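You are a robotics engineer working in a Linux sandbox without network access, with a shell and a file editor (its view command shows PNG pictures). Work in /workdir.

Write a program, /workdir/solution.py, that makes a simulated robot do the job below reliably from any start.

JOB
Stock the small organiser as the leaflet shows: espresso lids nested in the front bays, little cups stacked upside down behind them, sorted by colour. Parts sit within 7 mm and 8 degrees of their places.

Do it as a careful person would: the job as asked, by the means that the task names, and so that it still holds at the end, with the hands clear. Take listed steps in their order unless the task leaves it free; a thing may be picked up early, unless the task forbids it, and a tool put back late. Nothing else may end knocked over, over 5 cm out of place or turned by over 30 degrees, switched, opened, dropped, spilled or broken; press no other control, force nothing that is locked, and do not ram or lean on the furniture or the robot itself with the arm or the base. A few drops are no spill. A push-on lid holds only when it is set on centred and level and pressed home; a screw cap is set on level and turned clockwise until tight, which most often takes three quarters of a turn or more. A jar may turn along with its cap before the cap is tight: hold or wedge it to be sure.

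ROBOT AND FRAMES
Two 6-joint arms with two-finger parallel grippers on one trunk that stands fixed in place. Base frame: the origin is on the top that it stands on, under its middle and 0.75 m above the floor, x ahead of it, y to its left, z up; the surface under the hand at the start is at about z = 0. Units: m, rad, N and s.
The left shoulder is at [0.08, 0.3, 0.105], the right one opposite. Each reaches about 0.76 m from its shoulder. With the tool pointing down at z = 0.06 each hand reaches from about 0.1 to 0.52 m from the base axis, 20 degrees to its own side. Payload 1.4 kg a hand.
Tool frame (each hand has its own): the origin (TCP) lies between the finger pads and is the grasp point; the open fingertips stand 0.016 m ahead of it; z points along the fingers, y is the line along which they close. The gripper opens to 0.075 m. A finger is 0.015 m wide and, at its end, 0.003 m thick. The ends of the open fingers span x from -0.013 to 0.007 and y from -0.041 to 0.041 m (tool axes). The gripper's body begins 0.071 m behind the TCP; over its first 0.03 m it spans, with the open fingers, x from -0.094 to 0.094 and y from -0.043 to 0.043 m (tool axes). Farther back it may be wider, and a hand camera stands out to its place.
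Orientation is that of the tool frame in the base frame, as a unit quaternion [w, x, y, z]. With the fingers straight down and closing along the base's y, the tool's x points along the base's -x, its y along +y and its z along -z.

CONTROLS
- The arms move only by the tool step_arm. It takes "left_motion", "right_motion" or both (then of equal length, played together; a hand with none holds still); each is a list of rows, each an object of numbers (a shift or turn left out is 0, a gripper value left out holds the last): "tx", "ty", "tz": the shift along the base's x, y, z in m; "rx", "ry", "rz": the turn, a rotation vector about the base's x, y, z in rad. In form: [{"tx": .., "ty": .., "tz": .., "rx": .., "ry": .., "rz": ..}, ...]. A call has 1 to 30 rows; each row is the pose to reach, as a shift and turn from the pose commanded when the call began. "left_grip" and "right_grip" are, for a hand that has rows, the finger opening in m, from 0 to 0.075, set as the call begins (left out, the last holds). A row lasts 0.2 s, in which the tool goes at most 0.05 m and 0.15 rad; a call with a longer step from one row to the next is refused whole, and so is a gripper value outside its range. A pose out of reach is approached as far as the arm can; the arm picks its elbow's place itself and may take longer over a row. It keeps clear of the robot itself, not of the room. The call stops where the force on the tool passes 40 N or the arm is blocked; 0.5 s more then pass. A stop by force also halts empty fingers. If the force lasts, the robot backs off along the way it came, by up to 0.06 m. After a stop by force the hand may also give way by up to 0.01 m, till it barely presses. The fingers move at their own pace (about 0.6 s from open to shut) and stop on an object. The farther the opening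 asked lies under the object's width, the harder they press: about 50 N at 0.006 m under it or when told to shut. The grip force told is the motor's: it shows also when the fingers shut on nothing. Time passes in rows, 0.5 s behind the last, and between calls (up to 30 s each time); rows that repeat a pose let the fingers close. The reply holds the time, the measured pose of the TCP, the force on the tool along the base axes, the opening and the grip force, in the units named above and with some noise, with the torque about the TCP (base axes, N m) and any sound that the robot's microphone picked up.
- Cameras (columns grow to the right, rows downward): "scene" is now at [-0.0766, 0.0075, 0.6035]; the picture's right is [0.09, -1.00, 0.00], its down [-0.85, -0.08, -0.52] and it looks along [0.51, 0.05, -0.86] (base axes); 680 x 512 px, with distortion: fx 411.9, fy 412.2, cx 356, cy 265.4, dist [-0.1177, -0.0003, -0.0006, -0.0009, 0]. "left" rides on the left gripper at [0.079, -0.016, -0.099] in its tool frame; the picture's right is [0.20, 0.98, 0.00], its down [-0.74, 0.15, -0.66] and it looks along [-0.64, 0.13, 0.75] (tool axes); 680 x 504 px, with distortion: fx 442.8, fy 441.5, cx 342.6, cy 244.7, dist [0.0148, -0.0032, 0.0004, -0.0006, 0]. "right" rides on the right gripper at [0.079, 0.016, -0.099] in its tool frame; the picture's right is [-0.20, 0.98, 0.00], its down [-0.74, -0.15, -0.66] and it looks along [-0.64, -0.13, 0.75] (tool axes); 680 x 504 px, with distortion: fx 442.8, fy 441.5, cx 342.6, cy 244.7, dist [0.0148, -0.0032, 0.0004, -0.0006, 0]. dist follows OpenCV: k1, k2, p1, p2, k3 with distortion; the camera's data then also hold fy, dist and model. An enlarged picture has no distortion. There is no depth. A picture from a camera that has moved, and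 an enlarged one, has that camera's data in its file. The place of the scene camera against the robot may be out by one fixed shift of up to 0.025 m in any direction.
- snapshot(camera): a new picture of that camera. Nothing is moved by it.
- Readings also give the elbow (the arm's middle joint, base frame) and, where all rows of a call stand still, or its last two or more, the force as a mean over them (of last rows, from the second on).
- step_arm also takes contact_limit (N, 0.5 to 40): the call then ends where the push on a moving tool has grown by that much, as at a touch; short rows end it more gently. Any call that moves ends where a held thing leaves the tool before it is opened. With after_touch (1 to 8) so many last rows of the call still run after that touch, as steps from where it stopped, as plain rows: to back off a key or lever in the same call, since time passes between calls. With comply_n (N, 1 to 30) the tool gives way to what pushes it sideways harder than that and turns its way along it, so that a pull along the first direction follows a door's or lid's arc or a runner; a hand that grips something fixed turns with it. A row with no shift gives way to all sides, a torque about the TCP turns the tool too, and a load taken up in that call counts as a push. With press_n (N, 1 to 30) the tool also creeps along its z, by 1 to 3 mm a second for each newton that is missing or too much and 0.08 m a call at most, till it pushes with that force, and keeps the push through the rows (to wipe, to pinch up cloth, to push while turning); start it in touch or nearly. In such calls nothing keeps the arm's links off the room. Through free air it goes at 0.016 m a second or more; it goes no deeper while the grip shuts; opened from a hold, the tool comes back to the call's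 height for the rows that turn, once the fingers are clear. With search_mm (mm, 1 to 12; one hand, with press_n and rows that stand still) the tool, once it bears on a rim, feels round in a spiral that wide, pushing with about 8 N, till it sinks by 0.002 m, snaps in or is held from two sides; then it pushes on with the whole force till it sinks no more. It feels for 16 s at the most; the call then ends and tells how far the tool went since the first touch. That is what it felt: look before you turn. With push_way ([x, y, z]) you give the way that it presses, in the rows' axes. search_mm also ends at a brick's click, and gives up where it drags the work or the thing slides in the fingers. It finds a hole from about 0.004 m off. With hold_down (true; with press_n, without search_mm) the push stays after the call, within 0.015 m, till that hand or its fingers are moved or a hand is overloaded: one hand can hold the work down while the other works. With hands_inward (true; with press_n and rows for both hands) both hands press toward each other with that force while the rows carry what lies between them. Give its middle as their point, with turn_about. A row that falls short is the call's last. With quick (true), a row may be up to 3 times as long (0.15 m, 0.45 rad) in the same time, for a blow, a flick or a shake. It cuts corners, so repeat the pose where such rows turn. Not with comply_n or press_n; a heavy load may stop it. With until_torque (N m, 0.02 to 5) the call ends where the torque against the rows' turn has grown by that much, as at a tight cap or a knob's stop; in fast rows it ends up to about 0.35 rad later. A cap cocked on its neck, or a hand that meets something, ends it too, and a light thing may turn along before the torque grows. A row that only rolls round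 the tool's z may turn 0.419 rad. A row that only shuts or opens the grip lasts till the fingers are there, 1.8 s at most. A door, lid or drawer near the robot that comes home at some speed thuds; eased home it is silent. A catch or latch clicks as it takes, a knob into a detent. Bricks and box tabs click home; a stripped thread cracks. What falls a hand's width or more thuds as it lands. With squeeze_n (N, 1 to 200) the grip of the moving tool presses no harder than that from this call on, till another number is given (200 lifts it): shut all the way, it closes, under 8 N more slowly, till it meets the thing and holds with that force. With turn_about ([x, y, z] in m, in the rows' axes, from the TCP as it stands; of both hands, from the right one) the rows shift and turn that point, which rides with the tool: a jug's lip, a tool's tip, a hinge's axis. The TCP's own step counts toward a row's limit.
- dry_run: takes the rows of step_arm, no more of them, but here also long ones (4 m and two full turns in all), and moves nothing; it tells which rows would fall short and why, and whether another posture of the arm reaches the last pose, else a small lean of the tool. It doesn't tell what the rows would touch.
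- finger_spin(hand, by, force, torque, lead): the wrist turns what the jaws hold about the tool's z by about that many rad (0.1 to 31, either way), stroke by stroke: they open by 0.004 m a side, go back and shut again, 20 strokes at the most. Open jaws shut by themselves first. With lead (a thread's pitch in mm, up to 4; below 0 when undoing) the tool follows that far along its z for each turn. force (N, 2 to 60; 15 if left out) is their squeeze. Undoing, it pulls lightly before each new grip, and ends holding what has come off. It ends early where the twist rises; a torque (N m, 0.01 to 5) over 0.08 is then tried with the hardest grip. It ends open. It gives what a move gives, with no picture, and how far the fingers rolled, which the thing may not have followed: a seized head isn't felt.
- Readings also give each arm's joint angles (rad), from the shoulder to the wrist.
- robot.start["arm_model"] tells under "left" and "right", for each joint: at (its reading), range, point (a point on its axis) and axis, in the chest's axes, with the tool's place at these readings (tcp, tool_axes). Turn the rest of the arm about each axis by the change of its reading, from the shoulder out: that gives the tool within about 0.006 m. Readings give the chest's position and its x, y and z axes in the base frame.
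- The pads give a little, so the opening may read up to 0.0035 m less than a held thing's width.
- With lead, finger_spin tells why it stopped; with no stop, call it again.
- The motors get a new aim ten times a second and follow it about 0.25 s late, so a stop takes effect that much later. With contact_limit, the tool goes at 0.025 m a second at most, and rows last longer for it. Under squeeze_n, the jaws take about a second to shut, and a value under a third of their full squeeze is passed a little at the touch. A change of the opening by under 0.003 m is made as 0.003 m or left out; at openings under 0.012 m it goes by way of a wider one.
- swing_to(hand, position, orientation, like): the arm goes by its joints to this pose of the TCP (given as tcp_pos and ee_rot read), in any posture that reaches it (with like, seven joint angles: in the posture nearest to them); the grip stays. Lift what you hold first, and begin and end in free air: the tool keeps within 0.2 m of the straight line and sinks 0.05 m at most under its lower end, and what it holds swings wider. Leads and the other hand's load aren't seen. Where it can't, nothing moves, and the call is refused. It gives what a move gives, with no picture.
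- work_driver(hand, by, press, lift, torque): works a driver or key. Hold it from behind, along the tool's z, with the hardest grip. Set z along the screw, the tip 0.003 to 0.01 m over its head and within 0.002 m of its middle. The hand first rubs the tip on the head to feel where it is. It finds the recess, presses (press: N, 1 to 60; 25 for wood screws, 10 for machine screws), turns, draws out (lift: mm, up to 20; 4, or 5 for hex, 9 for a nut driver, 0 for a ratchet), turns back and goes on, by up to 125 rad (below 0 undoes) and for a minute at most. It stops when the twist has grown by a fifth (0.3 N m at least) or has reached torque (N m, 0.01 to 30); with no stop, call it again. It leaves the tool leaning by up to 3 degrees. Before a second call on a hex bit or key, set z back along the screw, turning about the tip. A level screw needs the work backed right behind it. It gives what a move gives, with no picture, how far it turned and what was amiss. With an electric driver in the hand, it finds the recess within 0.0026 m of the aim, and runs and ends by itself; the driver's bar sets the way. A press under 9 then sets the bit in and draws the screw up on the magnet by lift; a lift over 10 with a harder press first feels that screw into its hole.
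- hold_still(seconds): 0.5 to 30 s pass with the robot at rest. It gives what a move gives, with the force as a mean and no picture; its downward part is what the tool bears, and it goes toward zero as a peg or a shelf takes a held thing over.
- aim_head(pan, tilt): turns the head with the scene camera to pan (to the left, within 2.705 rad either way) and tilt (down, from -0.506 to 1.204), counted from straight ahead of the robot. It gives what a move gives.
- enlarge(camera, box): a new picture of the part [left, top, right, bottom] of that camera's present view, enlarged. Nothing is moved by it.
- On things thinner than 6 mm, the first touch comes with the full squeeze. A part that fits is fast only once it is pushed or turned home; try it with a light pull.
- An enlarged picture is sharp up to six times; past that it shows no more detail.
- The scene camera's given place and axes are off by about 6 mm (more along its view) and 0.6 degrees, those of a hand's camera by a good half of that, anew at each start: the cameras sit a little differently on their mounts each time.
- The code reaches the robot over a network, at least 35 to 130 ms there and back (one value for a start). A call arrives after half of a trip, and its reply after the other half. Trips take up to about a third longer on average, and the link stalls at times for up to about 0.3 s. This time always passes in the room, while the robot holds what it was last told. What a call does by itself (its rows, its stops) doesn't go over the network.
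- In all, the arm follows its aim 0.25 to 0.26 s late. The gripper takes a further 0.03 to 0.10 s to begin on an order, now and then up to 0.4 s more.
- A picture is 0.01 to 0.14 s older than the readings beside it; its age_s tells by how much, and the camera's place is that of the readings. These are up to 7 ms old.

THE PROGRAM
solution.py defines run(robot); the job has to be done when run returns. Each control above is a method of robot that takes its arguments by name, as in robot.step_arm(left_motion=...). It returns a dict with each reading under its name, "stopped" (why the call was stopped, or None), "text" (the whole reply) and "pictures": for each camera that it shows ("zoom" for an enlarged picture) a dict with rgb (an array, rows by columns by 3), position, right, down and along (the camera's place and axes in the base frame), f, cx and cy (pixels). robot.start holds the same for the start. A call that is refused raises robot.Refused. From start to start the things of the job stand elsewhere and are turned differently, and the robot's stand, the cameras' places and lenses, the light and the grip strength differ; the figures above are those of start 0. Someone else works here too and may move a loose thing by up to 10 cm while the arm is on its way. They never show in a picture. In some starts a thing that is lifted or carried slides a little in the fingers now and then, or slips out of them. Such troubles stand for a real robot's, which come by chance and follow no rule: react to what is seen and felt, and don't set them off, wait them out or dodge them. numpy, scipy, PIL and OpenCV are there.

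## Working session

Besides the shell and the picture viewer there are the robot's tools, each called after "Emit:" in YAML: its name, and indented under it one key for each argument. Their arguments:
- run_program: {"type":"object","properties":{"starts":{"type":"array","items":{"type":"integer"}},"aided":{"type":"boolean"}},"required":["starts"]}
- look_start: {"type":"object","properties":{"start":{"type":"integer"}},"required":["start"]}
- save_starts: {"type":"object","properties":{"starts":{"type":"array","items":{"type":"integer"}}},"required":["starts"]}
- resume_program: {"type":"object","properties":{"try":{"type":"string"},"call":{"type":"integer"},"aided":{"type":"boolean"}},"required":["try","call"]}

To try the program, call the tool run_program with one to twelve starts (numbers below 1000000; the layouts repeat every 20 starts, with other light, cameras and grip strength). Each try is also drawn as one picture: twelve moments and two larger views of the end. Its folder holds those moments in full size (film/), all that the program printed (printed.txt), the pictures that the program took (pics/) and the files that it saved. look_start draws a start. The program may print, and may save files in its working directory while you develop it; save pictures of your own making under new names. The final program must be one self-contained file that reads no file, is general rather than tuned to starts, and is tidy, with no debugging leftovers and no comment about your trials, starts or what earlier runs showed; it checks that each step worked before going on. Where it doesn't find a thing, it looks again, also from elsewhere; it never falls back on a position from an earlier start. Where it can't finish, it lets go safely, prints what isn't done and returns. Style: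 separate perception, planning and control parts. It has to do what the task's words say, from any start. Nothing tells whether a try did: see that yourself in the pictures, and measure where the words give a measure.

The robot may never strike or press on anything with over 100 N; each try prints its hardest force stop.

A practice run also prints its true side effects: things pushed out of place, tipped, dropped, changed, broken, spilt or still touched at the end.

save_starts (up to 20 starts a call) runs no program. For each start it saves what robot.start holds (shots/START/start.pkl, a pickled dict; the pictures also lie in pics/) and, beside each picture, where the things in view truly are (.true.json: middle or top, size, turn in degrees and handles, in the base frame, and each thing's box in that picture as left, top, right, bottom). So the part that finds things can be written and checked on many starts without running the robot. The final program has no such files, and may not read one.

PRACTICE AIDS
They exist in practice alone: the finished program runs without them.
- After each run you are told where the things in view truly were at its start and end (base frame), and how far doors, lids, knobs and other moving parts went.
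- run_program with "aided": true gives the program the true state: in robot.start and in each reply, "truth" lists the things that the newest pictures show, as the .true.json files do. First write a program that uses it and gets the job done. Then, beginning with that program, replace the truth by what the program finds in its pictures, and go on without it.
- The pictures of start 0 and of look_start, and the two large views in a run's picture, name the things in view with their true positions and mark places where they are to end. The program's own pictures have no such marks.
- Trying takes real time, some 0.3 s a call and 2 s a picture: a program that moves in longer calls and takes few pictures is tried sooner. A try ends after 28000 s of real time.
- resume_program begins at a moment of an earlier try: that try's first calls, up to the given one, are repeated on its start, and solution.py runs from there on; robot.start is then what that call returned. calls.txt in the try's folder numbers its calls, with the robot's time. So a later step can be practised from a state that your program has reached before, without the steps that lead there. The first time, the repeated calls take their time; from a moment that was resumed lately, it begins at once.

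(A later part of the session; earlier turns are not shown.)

```bash
cd /workdir && cat src/h_control* src/i_job*
```

```text
# =============================================================================
# Control: one arm with its gripper and camera
# =============================================================================

ROW_KEYS = ("tx", "ty", "tz", "rx", "ry", "rz")


class Trouble(Exception):
    """A step did not work out; the table has to be looked at afresh."""


class Arm:
    def __init__(self, robot, name):
        self.robot, self.name, self.state = robot, name, robot.start
        self.model = ArmModel(robot.start["arm_model"][name], robot.start["chest position"])
        self.mount = inverse(self.reading) @ View(robot.start["pictures"][name]).pose
        self.mount_measured = False
        self.measure_mount(robot.start["pictures"][name])

    @property
    def reading(self):
        w, x, y, z = self.state[f"{self.name}_ee_rot"]
        return make_pose(self.state[f"{self.name}_tcp_pos"], Rotation.from_quat([x, y, z, w]).as_matrix())

    @property
    def joints(self):
        return np.array(self.state[f"{self.name}_joint angles"])[self.model.used]

    @property
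    def pose(self):
        """Where the tool is believed to be truly."""
        return self.model.true_pose(self.reading, self.joints)

    @property
    def gap(self):
        return self.state[f"{self.name}_finger_gap"]

    @property
    def feels_part(self):
        return self.state[f"{self.name}_grip_force"] > 0.35

    def step(self, steps, grip=None):
        """Plays rows of shifts and turns from the pose last commanded; tells whether they all ran."""
        options = {f"{self.name}_motion": [dict(zip(ROW_KEYS, map(float, step))) for step in steps]}
        if grip is not None:
            options[f"{self.name}_grip"] = float(grip)
        try:
            self.state = self.robot.step_arm(**options)
        except self.robot.Refused as refusal:
            raise Trouble(f"the {self.name} arm refused a move: {refusal}")
        stop = self.state["stopped"]
        if stop or "out of reach" in self.state["text"]: log('STOP', stop=stop, arm=self)  #DEV
        # A part that gives in the grip may be told as gone while the fingers still bear on it.
        if stop and not ("left the tool" in stop and (self.feels_part or not np.any(steps))):
            raise Trouble(f"the {self.name} arm stopped: {stop}")
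        return not stop and "out of reach" not in self.state["text"]

    def grip(self, opening):
        if not self.step([np.zeros(6)], opening):
            self.step([np.zeros(6)])

    def follow(self, goals, pace=0.03, grip=None):
        """Moves through these true poses, pace metres a row. A goal that is just out of reach is passed by."""
        goals = list(self.model.solve(np.array(goals))[0])
        for _ in range(4):
            if self._play(goals, pace, grip):
                return
            apart = [np.linalg.norm(difference(goal, self.reading) * (1, 1, 1, 0.1, 0.1, 0.1)) for goal in goals]
            goals = goals[min(int(np.argmin(apart)) + 1, len(goals) - 1):]
            if apart[-1] < 6 * MM:
                return
        raise Trouble(f"the {self.name} arm does not get to where it should")

    def _play(self, readings, pace, grip):
        corners = [self.reading, *readings]
        steps = np.array([difference(b, a) for a, b in zip(corners, corners[1:])])
        lengths = np.maximum(np.linalg.norm(steps[:, :3], axis=1) / pace, np.linalg.norm(steps[:, 3:], axis=1) / 0.14)
        marks = np.r_[0, np.cumsum(lengths + 1e-9)]
        places = np.interp(np.linspace(0, marks[-1], int(marks[-1]) + 2), marks, np.arange(len(marks)))
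        legs = np.minimum(places.astype(int), len(steps) - 1)
        rows = [moved(corners[leg], (place - leg) * steps[leg]) for leg, place in zip(legs, places)]
        return all(self.step([difference(row, rows[first]) for row in rows[first + 1:first + 21]], grip)
                   for first in range(0, len(rows) - 1, 20))

    def near(self, goal, within):
        step = difference(goal, self.pose)
        return np.linalg.norm(step[:3]) < within and np.linalg.norm(step[3:]) < 0.6 * DEG * within / MM

    def settle(self, goal, within=2 * MM):
        """Works off what the soft joints leave of the way to goal."""
        for _ in range(2):
            if self.near(goal, within):
                return
            self.follow([goal])
        if not self.near(goal, within + 6 * MM):
            raise Trouble(f"the {self.name} arm does not get to where it should")

    def descend(self, goal):
        """Goes down to goal ever more slowly, so that each leg works off the lag of the one before."""
        for above, pace in ((40 * MM, 0.015), (20 * MM, 0.012), (8 * MM, 0.008), (0.0, 0.004)):
            stage = shifted(goal, above * UP)
            if self.pose[2, 3] > stage[2, 3] + 0.35 * above:
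                self.follow([stage], pace)
                log('down', err=difference(goal, self.pose), arm=self)  #DEV
                lacking = stage[:3, 3] - self.pose[:3, 3]
                if np.linalg.norm(np.minimum(lacking, (np.inf, np.inf, 0))) > 8 * MM:
                    raise Trouble(f"something is in the {self.name} hand's way")
        if self.pose[2, 3] > goal[2, 3] + 2 * MM:
            self.follow([goal])
            log('down+', err=difference(goal, self.pose), arm=self)  #DEV

    def view(self):
        """A picture of the hand's camera from where it is now, with the fingers masked."""
        picture = self.robot.snapshot(camera=self.name)["pictures"][self.name]
        if not self.mount_measured:
            self.measure_mount(picture)
        view = View(picture, self.pose @ self.mount)
        for hull in FingersShape(self.gap).hulls():
            view.cover(apply(self.pose, hull))
        return view

    def measure_mount(self, picture):
        """Measures the camera's true place on the gripper from how it sees the fingers, if it can make them out."""
        fit = search_outline(View(picture, self.mount), FingersShape(self.gap), np.eye(4),
                             belief(6 * MM, 0.3 * DEG), 20 * MM, 16 * MM, tries=8)
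        log('mount', fit=fit, err=difference(fit.pose, np.eye(4)))  #DEV
        if fit.support > 0.55:
            self.mount, self.mount_measured = inverse(fit.pose) @ self.mount, True

    def locate(self, view, shape, pose, lately=None):
        """Finds a thing that stands near pose, and learns from that where the tool is.

        Returns the thing's pose as the tool now has it, or None; lately is what the look just before returned.
        The view's pose is brought up to date.
        """
        tool, carry = self.pose, np.eye(6)
        carry[:3, 3:] = np.cross(np.eye(3), pose[:3, 3] - tool[:3, 3]).T
        if lately is None:
            doubt = carry @ self.model.doubt(self.joints) @ carry.T
            reach = min(5 * MM + 2.5 * np.sqrt(np.diag(doubt)[:3].max()), 0.06)
            turns = np.outer((0, -4, 4) if shape is ORGANISER else 0, UP) * DEG
            spread = 2 * doubt + belief(reach / 2, 0.0, yaw=3 * DEG, height=0.0)
            fit = search_outline(view, shape, pose, spread, reach, min(reach / 2, 0.016), turns)
        else:
            fit = search_outline(view, shape, lately, belief(3 * MM, 0.7 * DEG), 4 * MM, tries=2)
        log('locate', fit=fit, err=difference(fit.pose, pose if lately is None else lately), again=lately is not None)  #DEV
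        if lately is not None and (fit.seen < 0.1 or fit.seen < 0.2 and 0.33 < fit.support < 0.45):
            return lately
        if fit.support < (0.45 if shape is ORGANISER else 0.37) or fit.seen < 0.1:
            self.model.forget(0.05)
            return None
        in_tool = inverse(tool) @ fit.pose
        noise = belief(2 * MM, 0.1 * DEG, yaw=0.5 * DEG if shape is ORGANISER else 1.0, height=0.5 * MM)
        back = np.linalg.inv(carry)
        self.model.learn(self.joints, back @ difference(pose, fit.pose), back @ (4 * fit.spread + noise) @ back.T)
        view.pose = self.pose @ self.mount
        return self.pose @ in_tool

    def squeezed(self, part, in_hand):
        """How the grip puts the part out of shape, as a pose that isn't rigid."""
        closing, squeeze = in_hand[1, :3], min(self.gap / HANDLING[part.shape].width, 1.0)
        return make_pose(rotation=np.eye(3) + (squeeze - 1) * np.outer(closing, closing))

    def held_turn(self, view, part, in_hand):
        """How far the held part's mark lies from where in_hand has it, or None if it isn't seen near there."""
        if part.fallen:
            return None
        angle = mark_turn(view, part.shape, self.pose @ in_hand @ self.squeezed(part, in_hand), part.colour)
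        return angle if angle is not None and abs(angle) < 40 * DEG else None

    def see_held(self, view, part, in_hand):
        """The part's pose in the tool, looked for near in_hand; None if it can't be made out."""
        shape = SqueezedShape(part.shape, self.squeezed(part, in_hand)[:3, :3])
        expected, spread = self.pose @ in_hand, belief(4 * MM, 3 * DEG)
        fits = likely_fits(view, shape, expected, spread, 8 * MM, 8 * MM, tries=6)
        fits.append(fit_outline(view, shape, expected, spread))
        poses = [inverse(self.pose) @ fit.pose for fit in fits]
        turns = [self.held_turn(view, part, pose) for pose in poses]
        # An outline may also lie well on other edges of the part, but then its mark is not found.
        scores = [fit.support + 0.2 * (angle is not None) - np.linalg.norm((pose - in_hand)[:3, 3]) / 0.1
                  for fit, pose, angle in zip(fits, poses, turns)]
        best = int(np.argmax(scores))
        log('held' if scores[best] > 0.5 else 'held?', fit=fits[best], err=difference(self.pose @ spun(poses[best], turns[best] or 0.0), expected), arm=self, mark=turns[best])  #DEV
        return spun(poses[best], turns[best] or 0.0) if scores[best] > 0.5 else None


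# =============================================================================
# The job
# =============================================================================

class Job:
    """Moves one part at a time, and looks over the table with both arms at rest before each move."""
    PATIENCE = 7      # steps in a row that may fail
    MOST_STEPS = 70
    DEMANDS = (0.8, 0.9, 1.0, 1.0, 1.0, np.inf)    # on a part in its bay, by how often it has been found wanting

    def __init__(self, robot):
        self.robot, self.table = robot, Table()
        self.surveyor = Surveyor(robot, self.table)
        self.arms = {hand: Arm(robot, hand) for hand in HANDS}
        self.planner = None
        self.uncalibrated = list(self.arms.values())
        self.away = None       # the arm that isn't at rest
        self.way_out = None    # the height to which it must rise before it may go sideways
        self.held = None       # the move whose part is in the hand
        self.in_hand = None    # that part's pose in the tool
        self.aim = None        # the hand and the tool pose that are being tried
        self.failures = []     # those that did not work
        self.faults = dict.fromkeys(LEAFLET, 0)

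    def run(self):
        for arm in self.arms.values():
            self.withdraw(arm)
        failed = 0
        for _ in range(self.MOST_STEPS):
            try:
                self.survey()
                if not self.next_step():
                    break
                failed = 0
            except Trouble as trouble:
                print(f"Trying again, because {trouble}.")
                self.failures += [self.aim] if self.aim else []
                failed += 1
            self.aim = None
            self.go_to_rest()
            if failed >= self.PATIENCE:
                break
        self.free_hand()
        self.report()

    def next_step(self):
        """Returns whether there was anything left to do."""
        bay = next((bay for bay in LEAFLET if self.table.lacking(bay)), None)
        if bay is None:
            return False
        if self.uncalibrated:
            self.calibrate(self.uncalibrated[0])
            return True
        move = self.planner.next_move(bay, self.held)
        if move is None:
            raise Trouble(f"none of the {bay} can be found or reached")
        log('MOVE', move=move)  #DEV
        if self.held is None:
            self.pick(move)
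            if move.part.fallen or self.table.bay_at(move.part.place):
                return True    # what it lay on has to be looked at first
        if move.target.bay is None:
            self.set_down(move)
        else:
            self.stock(move)
        return True

    def free_hand(self):
        """Sets down whatever is still held."""
        for _ in range(3):
            move = self.held and self.planner.setting_down(self.held)
            if move is None:
                return
            try:
                self.set_down(move)
            except Trouble as trouble:
                print(f"Setting down again, because {trouble}.")
                self.failures.append(self.aim)
            self.go_to_rest()

    def report(self):
        for bay in LEAFLET:
            placed = sum(part.deviation(self.table.organiser @ bay.seat(level)) < 1
                         for level, part in enumerate(self.table.stocked[bay]))
            if placed < bay.count:
                print(f"Not done: {bay.count - placed} of the {bay} not in place.")

    def survey(self):
        self.table.carried = [self.held.part] if self.held else []
        if not self.surveyor.survey():
            raise Trouble("the organiser is not to be seen")
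        for bay in LEAFLET:
            for part in bay.own(self.table.loose_in(bay)):
                self.judge(bay, part)
        self.planner = Planner(self.table, {hand: arm.model for hand, arm in self.arms.items()}, self.failures)
        log('survey', table=self.table)  #DEV

    def judge(self, bay, part):
        """Counts a part that lies in its bay as stocked if it sits well. Otherwise it will be taken up again."""
        log('judge', dev=round(part.deviation(self.table.next_seat(bay)), 2))  #DEV
        if part.deviation(self.table.next_seat(bay)) < self.DEMANDS[self.faults[bay]]:
            self.table.loose.remove(part)
            self.table.stocked[bay].append(part)
            self.faults[bay] = 0
        else:
            print(f"The {part} does not sit well.")
            self.faults[bay] += 1

    # ---- Getting about

    @staticmethod
    def withdraw(arm):
        """Takes an arm from where it starts out of the scene camera's sight."""
        model = arm.model
        arm.follow([*model.way(arm.pose, model.gate, 8), *model.way(model.gate, model.parking, 12)], grip=OPEN)

    def route(self, arm, start, end):
        points = gripper_points(arm.gap)
        if self.held:
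            points = np.vstack([points, apply(self.in_hand, self.held.part.shape.hull())])
        return self.planner.route(arm.name, start, end, points)

    def travel(self, arm, goal):
        lead = [arm.pose] if self.away is arm else arm.model.way(arm.pose, arm.model.gate, 12)
        self.away = arm
        arm.follow([*lead, *self.route(arm, lead[-1], goal)])
        arm.settle(goal, 10 * MM)

    def rise(self, arm):
        if self.way_out is not None:
            arm.follow([shifted(arm.pose, (self.way_out - arm.pose[2, 3]) * UP)], pace=0.01)
            self.way_out = None

    def go_to_rest(self):
        for _ in range(3):
            arm = self.away
            if arm is None:
                return
            try:
                self.rise(arm)
                if self.held:
                    self.check_hold(arm)
                gate = arm.model.gate
                arm.follow([*self.route(arm, arm.pose, gate), *arm.model.way(gate, arm.model.parking, 12)],
                           grip=None if self.held else OPEN)
                self.away = None
            except Trouble as trouble:
                print(f"Drawing back again, because {trouble}.")

    # ---- Looking with a hand's camera

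    def calibrate(self, arm):
        """Learns how far the arm's readings are out, by looking at the organiser from two sides."""
        organiser, side = self.table.organiser, arm.model.side
        arm.model.forget()
        for (x, y, z), yaw, lean in (((-0.10, 0.07, 0.125), -20, 15), ((-0.06, 0.12, 0.135), -75, 20)):
            self.travel(arm, organiser @ tool_pose((x, side * y, z), side * yaw * DEG, lean * DEG))
            self.sight_organiser(arm, arm.view())
        self.go_to_rest()
        self.survey()
        if np.linalg.norm(difference(self.table.organiser, organiser) * (1, 1, 1, 0.1, 0.1, 0.1)) > 4 * MM:
            raise Trouble("the organiser has been moved")
        self.uncalibrated.remove(arm)

    def sight_organiser(self, arm, view, lately=None):
        for part in self.table.in_bays():
            if part.shape is CUP:
                view.cover(apply(part.pose, CUP.hull()), 8)
        found = arm.locate(view, ORGANISER, self.table.organiser, lately)
        if found is None:
            raise Trouble("the organiser is not where it was")
        return upright(found[:3, 3], yaw_of(found))

    def sight_fallen(self, arm, part, lately=None):
        reach, slants = (25 * MM, ring(10 * DEG, 0, np.arange(4) * np.pi / 2)) if lately is None else (5 * MM, ())
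        fit = search_outline(arm.view(), part.shape, part.pose if lately is None else lately,
                             belief(reach / 2, 5 * DEG), reach, reach / 2, [np.zeros(3), *slants], tries=10)
        log('sight', fit=fit, err=difference(fit.pose, part.pose if lately is None else lately))  #DEV
        if fit.support > 0.4 and fit.seen > 0.2:
            return shifted(part.pose, waist_of(part.shape, fit.pose) - waist_of(part.shape, part.pose))
        if lately is None:
            raise Trouble(f"the {part} is not there")
        return lately

    def sight_part(self, arm, part, lately=None):
        if part.fallen:
            return self.sight_fallen(arm, part, lately)
        view = arm.view()
        for hull in self.table.hulls_before(part, view.eye):
            view.cover(hull, 6)
        shape = part.shape if self.table.bay_at(part.place) is None else CrownShape(part.shape)
        found = arm.locate(view, shape, part.pose, lately)
        if found is None:
            raise Trouble(f"the {part} is not there")
        angle = mark_turn(view, part.shape, found, part.colour)
        log('mark', mark=angle)  #DEV
        if angle is not None:
            part.pose = spun(part.pose, yaw_of(inverse(part.pose) @ found) + angle)
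            if abs(angle) > 12 * DEG:
                raise Trouble(f"the {part} is turned otherwise than it seemed")
        return make_pose(found[:3, 3], part.pose[:3, :3])

    def check_hold(self, arm):
        """Makes sure that the part is in the hand and notes how it sits; returns the view past it."""
        view, part = arm.view(), self.held.part
        seen = arm.see_held(view, part, self.in_hand)
        if seen is not None:
            self.in_hand = seen
        elif not arm.feels_part:
            self.held = None
            raise Trouble(f"the {part.colour} {part.shape.name} is not in the hand")
        if np.linalg.norm(turn_vector((self.in_hand @ self.held.grasp)[:3, :3])) > 9 * DEG:
            self.held.grasp, self.aim = inverse(self.in_hand), None
            raise Trouble(f"the {part.colour} {part.shape.name} has slid in the fingers")
        view.cover(apply(arm.pose @ self.in_hand, part.shape.hull()))
        return view

    def has_turned(self, arm):
        """Whether the held part is seen to have turned in the fingers since it was last checked."""
        angle = arm.held_turn(arm.view(), self.held.part, self.in_hand)
        log('turned', mark=angle, arm=arm)  #DEV
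        return angle is not None and abs(angle) > 4.5 * DEG

    # ---- Handling a part

    def come_over(self, arm, site, tool, grip=None):
        """From where the camera looked at the site, to just over this tool pose in it."""
        hover = shifted(tool, site.hover * UP)
        if site.bay is None:
            arm.follow([hover], grip=grip)
        else:
            arm.follow([shifted(tool, site.clear * UP), hover], 0.015, grip)
        arm.settle(hover)
        self.way_out = hover[2, 3]

    def pick(self, move):
        arm, part, site = self.arms[move.hand], move.part, self.planner.site_of(move.part)
        self.aim = move.hand, part.pose @ move.grasp
        self.travel(arm, site.look_from(part.pose @ move.grasp))
        pose = self.sight_part(arm, part)
        self.come_over(arm, site, pose @ move.grasp, site.opening(part.shape))
        pose = self.sight_part(arm, part, pose)
        on_stack = not part.fallen and site.bay is not None and len(self.table.stocked[site.bay]) > 0
        arm.descend(shifted(pose @ move.grasp, on_stack * 1.5 * MM * UP))
        if part.shape is LID and not on_stack and not part.fallen:
            arm.step([(0, 0, -2 * MM, 0, 0, 0)])
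        for opening in HANDLING[part.shape].closing:
            arm.grip(opening)
        log('grip', err=difference(pose @ move.grasp, arm.pose), arm=arm)  #DEV
        (self.table.fallen if part.fallen else self.table.loose).remove(part)
        self.held, self.in_hand = move, inverse(arm.pose) @ pose
        self.rise(arm)
        self.check_hold(arm)

    def tool_for(self, pose):
        return pose @ inverse(self.in_hand)

    def let_go(self, arm, site):
        part = self.held.part
        arm.grip(site.opening(part.shape))
        log('open', arm=arm)  #DEV
        self.held = None
        if not part.fallen:    # one that had fallen is found anew, with its colour and its mark
            self.table.loose.append(Part(part.shape, part.colour, site.pose))
        self.rise(arm)

    def way_down(self, move):
        """The tool poses that take the held part from its first touch of the table to where it is let go."""
        if move.part.fallen:
            return rolling(move.part.shape, self.in_hand, move.target.pose, move.grasp)
        return [shifted(self.tool_for(move.target.pose), 1.5 * MM * UP)]

    def set_down(self, move):
        arm, site = self.arms[move.hand], move.target
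        self.aim = move.hand, site.pose @ move.grasp
        self.travel(arm, shifted(self.way_down(move)[0], site.hover * UP))
        self.check_hold(arm)
        self.way_out = arm.pose[2, 3]
        touch, *onward = self.way_down(move)
        arm.descend(touch)
        if onward:
            arm.follow(onward, pace=0.004)
        self.let_go(arm, site)

    def stock(self, move):
        arm, site, bay = self.arms[move.hand], move.target, move.target.bay
        drop = HANDLING[bay.shape].drop if self.table.stocked[bay] else 2.5 * MM
        seat = inverse(self.table.organiser) @ site.pose
        self.aim = move.hand, site.pose @ move.grasp
        self.travel(arm, site.look_from(self.tool_for(site.pose)))
        organiser = self.sight_organiser(arm, self.check_hold(arm))
        for _ in range(3):
            self.rise(arm)
            self.come_over(arm, site, self.tool_for(organiser @ seat))
            organiser = self.sight_organiser(arm, self.check_hold(arm), organiser)
            tool = self.tool_for(organiser @ seat)
            arm.descend(shifted(tool, drop * UP))
            if not self.has_turned(arm):
                break
        self.let_go(arm, site)
        arm.follow([shifted(tool, site.clear * UP)], grip=OPEN)


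def run(robot):
    Job(robot).run()
```

```bash
cd /workdir && grep -v "^      TRUE" runs/022_start49/dev.txt | cut -c1-220 | head -130; cat runs/022_start49/calls.txt | sed -n 455,580p | cut -c1-150 | head -5
```

```text
0 t0 mount s0.00 v0.00 [0. 0. 0. 0. 0. 0.]
0 t0 mount s0.00 v0.00 [0. 0. 0. 0. 0. 0.]
2 t0 insp s0.77 v1.00 [-0.  0. -0. -0. -0. -0.]
3 t0 fallen s0.49 v1.00 {'shape': 'cup', 'spot': array([0.4, 0.1, 0. ]), 'at': array([0.3, 0.1, 0. ]), 'tilt': 114, 'low': -3}
4 t0 fallen s0.82 v1.00 {'shape': 'lid', 'spot': array([0.3, 0.1, 0. ]), 'at': array([0.3, 0.1, 0. ]), 'tilt': 179, 'low': -1}
4 t0 survey org [340.4 -88.4] -0.5 loose 1 all True 
4 t0 MOVE white lid at (0.294, 0.065) left lean -130 yaw -55 -> -55 UP world lean 50 side 1 cost 7.0
7 t792 sight s0.62 v1.00 [ 13.9 -14.8   0.5   7.3   4.    0.1]
11 t795 sight s0.44 v1.00 [-1.3 -0.1 -3.   2.8  3.1  0.1]
12 t797 down [ -0.    0.4 -21.3  -0.1   0.    0.2] gap 74.5/0.0 Fz 2.8
13 t798 down [ 0.6 -0.3 -8.   0.  -0.1 -0.1] gap 74.5/0.0 Fz 0.3
14 t799 down [-1.  -0.1 -0.5  0.   0.1 -0.3] gap 74.5/0.1 Fz 0.9
15 t800 grip [-1.  -0.1 -0.5  0.1  0.1 -0.1] gap 64.0/13.8 Fz 0.7
17 t801 held s0.77 v0.71 [-4.6  8.7 -0.4  1.8  2.4  0. ] gap 64.0/13.4 Fz -1.0 mark None
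18 t801 held s0.77 v0.71 [-0.2  0.1  0.   0.   0.   0. ] gap 64.0/13.4 Fz -1.0 mark None
22 t808 insp s0.77 v1.00 [-0. -0. -0. -0. -0. -0.]
22 t808 bay s0.84 v1.00 [-1.8  0.1 -0.2  0.1  1.9  0. ] mark 0 {'part': 'white cup at (0.376, -0.042)', 'anyhow': False}
22 t808 top {'bay': 'white cups', 'dev': np.float64(0.05)}
22 t808 bay s0.86 v1.00 [-0.8  0.4 -0.1  0.4  0.8  0. ] mark 0 {'part': 'brown cup at (0.374, -0.139)', 'anyhow': False}
22 t808 top {'bay': 'brown cups', 'dev': np.float64(0.02)}
22 t808 bay s0.84 v1.00 [-0.2 -0.1 -0.3 -0.2  1.2  0. ] mark 0 {'part': 'black lid at (0.297, -0.135)', 'anyhow': False}
22 t808 top {'bay': 'black lids', 'dev': np.float64(0.04)}
22 t808 bay s0.84 v1.00 [-0.   0.   0.3 -0.  -0.7  0. ] mark 0 {'part': 'white lid at (0.302, -0.037)', 'anyhow': False}
22 t808 top {'bay': 'white lids', 'dev': np.float64(0.06)}
22 t808 survey org [340.4 -88.4] -0.5 loose 1 all True 
22 t808 MOVE white lid at (0.294, 0.065) left lean -30 yaw -55 -> 45 [170.  80.] cost 6.4
25 t822 held s0.87 v0.69 [ 1.6  1.3  4.   1.5 -1.5 -0.7] gap 64.0/13.7 Fz 0.8 mark None
26 t824 down [ -1.4  -0.6 -20.3  -0.1  -0.4  -0.1] gap 64.0/14.0 Fz 1.5
27 t824 down [ 0.8  0.1 -8.9  0.1 -0.1  0.1] gap 64.0/13.4 Fz -0.1
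28 t826 down [ 0.3  1.4  0.1  0.  -0.2  0.2] gap 64.0/13.0 Fz 0.8
30 t829 open gap 74.7/0.0 Fz -0.5
35 t838 insp s0.77 v1.00 [ 0.  0. -0. -0. -0. -0.]
36 t838 fallen s0.77 v1.00 {'shape': 'lid', 'spot': array([0.1, 0. , 0. ]), 'at': array([0.1, 0. , 0. ]), 'tilt': 180, 'low': -1}
36 t838 survey org [340.4 -88.4] -0.5 loose 1 all True 
36 t838 MOVE white lid at (0.128, 0.044) left lean 145 yaw 30 -> 30 UP world lean -35 side -0 cost 7.2
39 t858 sight s0.69 v1.00 [-3.  -1.8 -2.3 -2.2 -3.3  0. ]
41 t860 sight s0.66 v1.00 [ 1.5 -2.2  0.6  1.  -1.7  0. ]
42 t862 down [ 0.6 -0.5 -8.3 -0.1  0.  -0.1] gap 74.7/0.2 Fz -0.2
43 t863 down [-0.2  0.6 -0.6 -0.2 -0.2 -0.2] gap 74.7/0.1 Fz 0.5
44 t864 grip [ 0.2  0.3  0.  -0.3 -0.5  0.3] gap 64.5/15.5 Fz 1.0
46 t865 held s0.68 v0.83 [ 0.2  0.1 -0.2  0.8 -0.5  0. ] gap 64.5/15.6 Fz -0.6 mark None
47 t865 held s0.67 v0.84 [ 0.  -0.1 -0.   0.3  0.1  0. ] gap 64.5/15.6 Fz -0.6 mark None
51 t873 insp s0.77 v1.00 [-0.  0. -0. -0. -0. -0.]
51 t873 bay s0.84 v1.00 [-1.8  0.1 -0.2  0.1  1.9  0. ] mark 0 {'part': 'white cup at (0.376, -0.042)', 'anyhow': False}
51 t873 top {'bay': 'white cups', 'dev': np.float64(0.05)}
51 t873 bay s0.86 v1.00 [-0.8  0.4 -0.1  0.4  0.8  0. ] mark 0 {'part': 'brown cup at (0.374, -0.139)', 'anyhow': False}
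51 t873 top {'bay': 'brown cups', 'dev': np.float64(0.02)}
51 t873 bay s0.84 v1.00 [-0.2 -0.1 -0.3 -0.2  1.2  0. ] mark 0 {'part': 'black lid at (0.297, -0.135)', 'anyhow': False}
51 t873 top {'bay': 'black lids', 'dev': np.float64(0.04)}
51 t873 bay s0.84 v1.00 [-0.  -0.   0.4 -0.  -0.7 -0. ] mark 0 {'part': 'white lid at (0.302, -0.037)', 'anyhow': False}
51 t873 top {'bay': 'white lids', 'dev': np.float64(0.06)}
51 t873 survey org [340.4 -88.4] -0.5 loose 1 all True 
51 t873 MOVE white lid at (0.128, 0.044) left lean 38 yaw 30 -> -15 [350. 100.] cost 5.5
53 t884 STOP gap 61.7/0.0 Fz 1.1 {'stop': 'stopped in row 1 (left hand): the held thing left the tool; the commanded pose is now the measured one'}
53 t884 !! Trying again, because the left arm stopped: stopped in row 1 (left hand): the held thing left the tool; the commanded pose is now the measured one.
54 t884 held? s0.13 v0.83 [-0.5  0.1  0.2 -0.2 -0.8  0.7] gap 61.7/0.0 Fz 1.1 mark None
54 t884 !! Drawing back again, because the white lid is not in the hand.
57 t890 insp s0.77 v1.00 [-0. -0. -0. -0. -0. -0.]
58 t890 fallen s0.80 v1.00 {'shape': 'lid', 'spot': array([0.4, 0.1, 0. ]), 'at': array([0.4, 0.1, 0. ]), 'tilt': 179, 'low': -1}
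58 t890 survey org [340.4 -88.4] -0.5 loose 1 all True 
58 t890 MOVE white lid at (0.376, 0.089) left lean -130 yaw -33 -> -33 UP world lean 51 side 1 cost 7.4
60 t910 sight s0.58 v1.00 [-15.    7.3  15.9   0.5   2.9   0. ]
64 t913 sight s0.40 v1.00 [-0.5 -1.   4.6  0.1 -1.   0. ]
65 t915 down [-0.7 -0.5 -8.2 -0.3 -0.2 -0. ] gap 74.7/0.0 Fz 1.2
66 t916 down [-0.1 -0.1 -1.  -0.3 -0.2  0.1] gap 74.7/0.0 Fz 1.0
67 t917 grip [ 0.2 -0.5 -0.5 -0.3 -0.2  0.1] gap 61.7/0.1 Fz -0.1
69 t918 held? s0.25 v0.80 [ 2.1 -2.1 -5.2 -0.9 -2.9 -0. ] gap 61.7/0.0 Fz -1.2 mark None
69 t918 !! Trying again, because the white lid is not in the hand.
73 t926 insp s0.77 v1.00 [-0. -0. -0. -0. -0. -0.]
74 t926 fallen s0.80 v1.00 {'shape': 'lid', 'spot': array([0.4, 0.1, 0. ]), 'at': array([0.4, 0.1, 0. ]), 'tilt': 179, 'low': -1}
74 t926 survey org [340.4 -88.4] -0.5 loose 1 all True 
74 t926 MOVE white lid at (0.376, 0.089) left lean -130 yaw 0 -> 0 UP world lean 51 side 0 cost 7.9
77 t946 sight s0.55 v1.00 [ 9.4 -1.6 -7.7 -0.4 -0.2 -0. ]
80 t949 sight s0.71 v1.00 [-6.4  0.3  6.3  0.2  0.7  0. ]
81 t950 down [ -2.9   0.8 -11.1   0.1   0.1   0.4] gap 74.7/0.1 Fz 1.7
82 t952 down [-1.   0.2  0.5  0.3  0.1  0.1] gap 74.7/0.2 Fz 0.2
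83 t953 grip [-0.6  0.1  0.6  0.1  0.2 -0.3] gap 64.3/13.9 Fz 0.0
85 t954 held s0.74 v0.77 [ 1.1  0.7 -0.9 -0.1  3.1  0. ] gap 64.3/14.3 Fz -1.5 mark None
86 t954 held s0.74 v0.77 [-0.1 -0.3  0.  -0.   0.   0. ] gap 64.3/14.3 Fz -1.5 mark None
90 t961 insp s0.77 v1.00 [-0. -0. -0. -0. -0. -0.]
90 t961 bay s0.84 v1.00 [-1.8  0.1 -0.2  0.1  1.9  0. ] mark 0 {'part': 'white cup at (0.376, -0.042)', 'anyhow': False}
90 t961 top {'bay': 'white cups', 'dev': np.float64(0.05)}
90 t961 bay s0.86 v1.00 [-0.8  0.4 -0.   0.4  0.8  0. ] mark 0 {'part': 'brown cup at (0.374, -0.139)', 'anyhow': False}
90 t961 top {'bay': 'brown cups', 'dev': np.float64(0.01)}
90 t961 bay s0.84 v1.00 [-0.2 -0.1 -0.2 -0.2  1.2  0. ] mark 0 {'part': 'black lid at (0.297, -0.135)', 'anyhow': False}
90 t961 top {'bay': 'black lids', 'dev': np.float64(0.04)}
90 t961 bay s0.84 v1.00 [-0.   0.   0.3  0.  -0.7 -0. ] mark 0 {'part': 'white lid at (0.302, -0.037)', 'anyhow': False}
90 t961 top {'bay': 'white lids', 'dev': np.float64(0.05)}
90 t961 survey org [340.4 -88.4] -0.5 loose 1 all True 
90 t961 MOVE white lid at (0.376, 0.089) left lean -30 yaw 0 -> 45 [170.  80.] cost 6.4
93 t974 held s0.78 v0.76 [ 0.  -0.2 -1.2 -0.   0.1  0.5] gap 64.3/13.9 Fz -0.3 mark None
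94 t976 down [-0.1 -0.6 -8.6 -0.2 -0.1 -0.4] gap 64.3/14.2 Fz 1.3
95 t977 down [ 0.4  0.5 -0.5 -0.2 -0.1  0.1] gap 64.3/14.1 Fz 0.8
97 t980 open gap 75.0/0.0 Fz 1.5
102 t990 insp s0.77 v1.00 [-0.  0. -0. -0. -0. -0.]
103 t990 fallen s0.76 v1.00 {'shape': 'lid', 'spot': array([0.1, 0. , 0. ]), 'at': array([0.1, 0. , 0. ]), 'tilt': 180, 'low': -1}
103 t990 survey org [340.4 -88.4] -0.5 loose 1 all True 
103 t990 MOVE white lid at (0.124, 0.046) left lean 145 yaw 30 -> 30 UP world lean -35 side -0 cost 7.2
106 t1010 sight s0.69 v1.00 [-1.8 -2.6 -0.6  1.1  1.1  0. ]
109 t1012 sight s0.64 v1.00 [-0.2 -1.  -1.1  0.8 -3.   0. ]
110 t1014 down [ 0.  -1.1 -9.4 -0.  -0.3  0.1] gap 75.0/0.0 Fz 0.5
111 t1015 down [-0.2  0.3 -0.  -0.  -0.2  0. ] gap 75.0/0.0 Fz 1.2
112 t1016 grip [ 0.6  0.1  0.3 -0.1 -0.2 -0.1] gap 64.5/15.3 Fz -0.8
114 t1018 held s0.64 v0.83 [ 0.3  0.5 -0.   0.7 -0.4  0. ] gap 64.5/15.2 Fz -0.5 mark None
115 t1018 held s0.65 v0.84 [ 0.  -0.   0.   0.2  0.   0. ] gap 64.5/15.2 Fz -0.5 mark None
119 t1026 insp s0.77 v1.00 [-0.  0. -0. -0. -0. -0.]
119 t1026 bay s0.84 v1.00 [-1.8  0.1 -0.2  0.1  1.9  0. ] mark 0 {'part': 'white cup at (0.376, -0.042)', 'anyhow': False}
119 t1026 top {'bay': 'white cups', 'dev': np.float64(0.05)}
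119 t1026 bay s0.86 v1.00 [-0.8  0.4 -0.1  0.4  0.8  0. ] mark 0 {'part': 'brown cup at (0.374, -0.139)', 'anyhow': False}
119 t1026 top {'bay': 'brown cups', 'dev': np.float64(0.01)}
119 t1026 bay s0.84 v1.00 [-0.2 -0.1 -0.2 -0.2  1.2  0. ] mark 0 {'part': 'black lid at (0.297, -0.135)', 'anyhow': False}
119 t1026 top {'bay': 'black lids', 'dev': np.float64(0.04)}
119 t1026 bay s0.84 v1.00 [-0.   0.   0.3  0.  -0.7  0. ] mark 0 {'part': 'white lid at (0.302, -0.037)', 'anyhow': False}
119 t1026 top {'bay': 'white lids', 'dev': np.float64(0.06)}
119 t1026 survey org [340.4 -88.4] -0.5 loose 1 all True 
119 t1026 MOVE white lid at (0.124, 0.046) left lean 38 yaw 30 -> -75 [150. -80.] cost 5.5
122 t1036 held s0.68 v0.84 [ 0.  -0.3 -1.3  0.5  0.2  1.1] gap 64.3/12.6 Fz 0.4 mark None
123 t1038 down [ -0.5  -0.7 -17.9  -0.4   0.2   0.5] gap 64.3/12.5 Fz 0.1
124 t1039 down [ 0.3  2.2 -9.5  0.4  0.2  0.4] gap 64.3/12.8 Fz 1.4
125 t1040 down [-0.4  3.1 -5.5  0.9  0.3  0.1] gap 64.3/12.5 Fz 1.0
126 t1041 down+ [-1.9  3.4 -5.   0.9  0.5 -0. ] gap 64.3/12.8 Fz 3.9
128 t1045 open gap 75.0/0.1 Fz 2.1
133 t1053 insp s0.77 v1.00 [-0.  0. -0. -0. -0. -0.]
134 t1053 fallen s0.77 v1.00 {'shape': 'lid', 'spot': array([ 0.2, -0.1,  0. ]), 'at': array([ 0.2, -0.1, -0. ]), 'tilt': 178, 'low': -14}
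134 t1053 survey org [340.4 -88.4] -0.5 loose 1 all True 
134 t1053 MOVE white lid at (0.176, -0.140) left lean -130 yaw -77 -> -77 UP world lean 52 side 1 cost 6.9
137 t1074 sight s0.60 v1.00 [ 0.7 -6.8 -1.   1.2  1.7 -0. ]
140 t1077 sight s0.71 v1.00 [-0.6 -2.2  1.4  1.1  1.1  0. ]
141 t1079 down [ -0.    0.7 -10.3  -0.1   0.    0.2] gap 75.0/0.0 Fz 0.7
142 t1080 down [-0.6  0.1  0.5 -0.  -0.1 -0.1] gap 75.0/0.0 Fz 1.4
455 752.1 s step_arm
456 753.1 s step_arm
457 754.4 s step_arm
458 754.5 s snapshot
459 758.6 s step_arm
```

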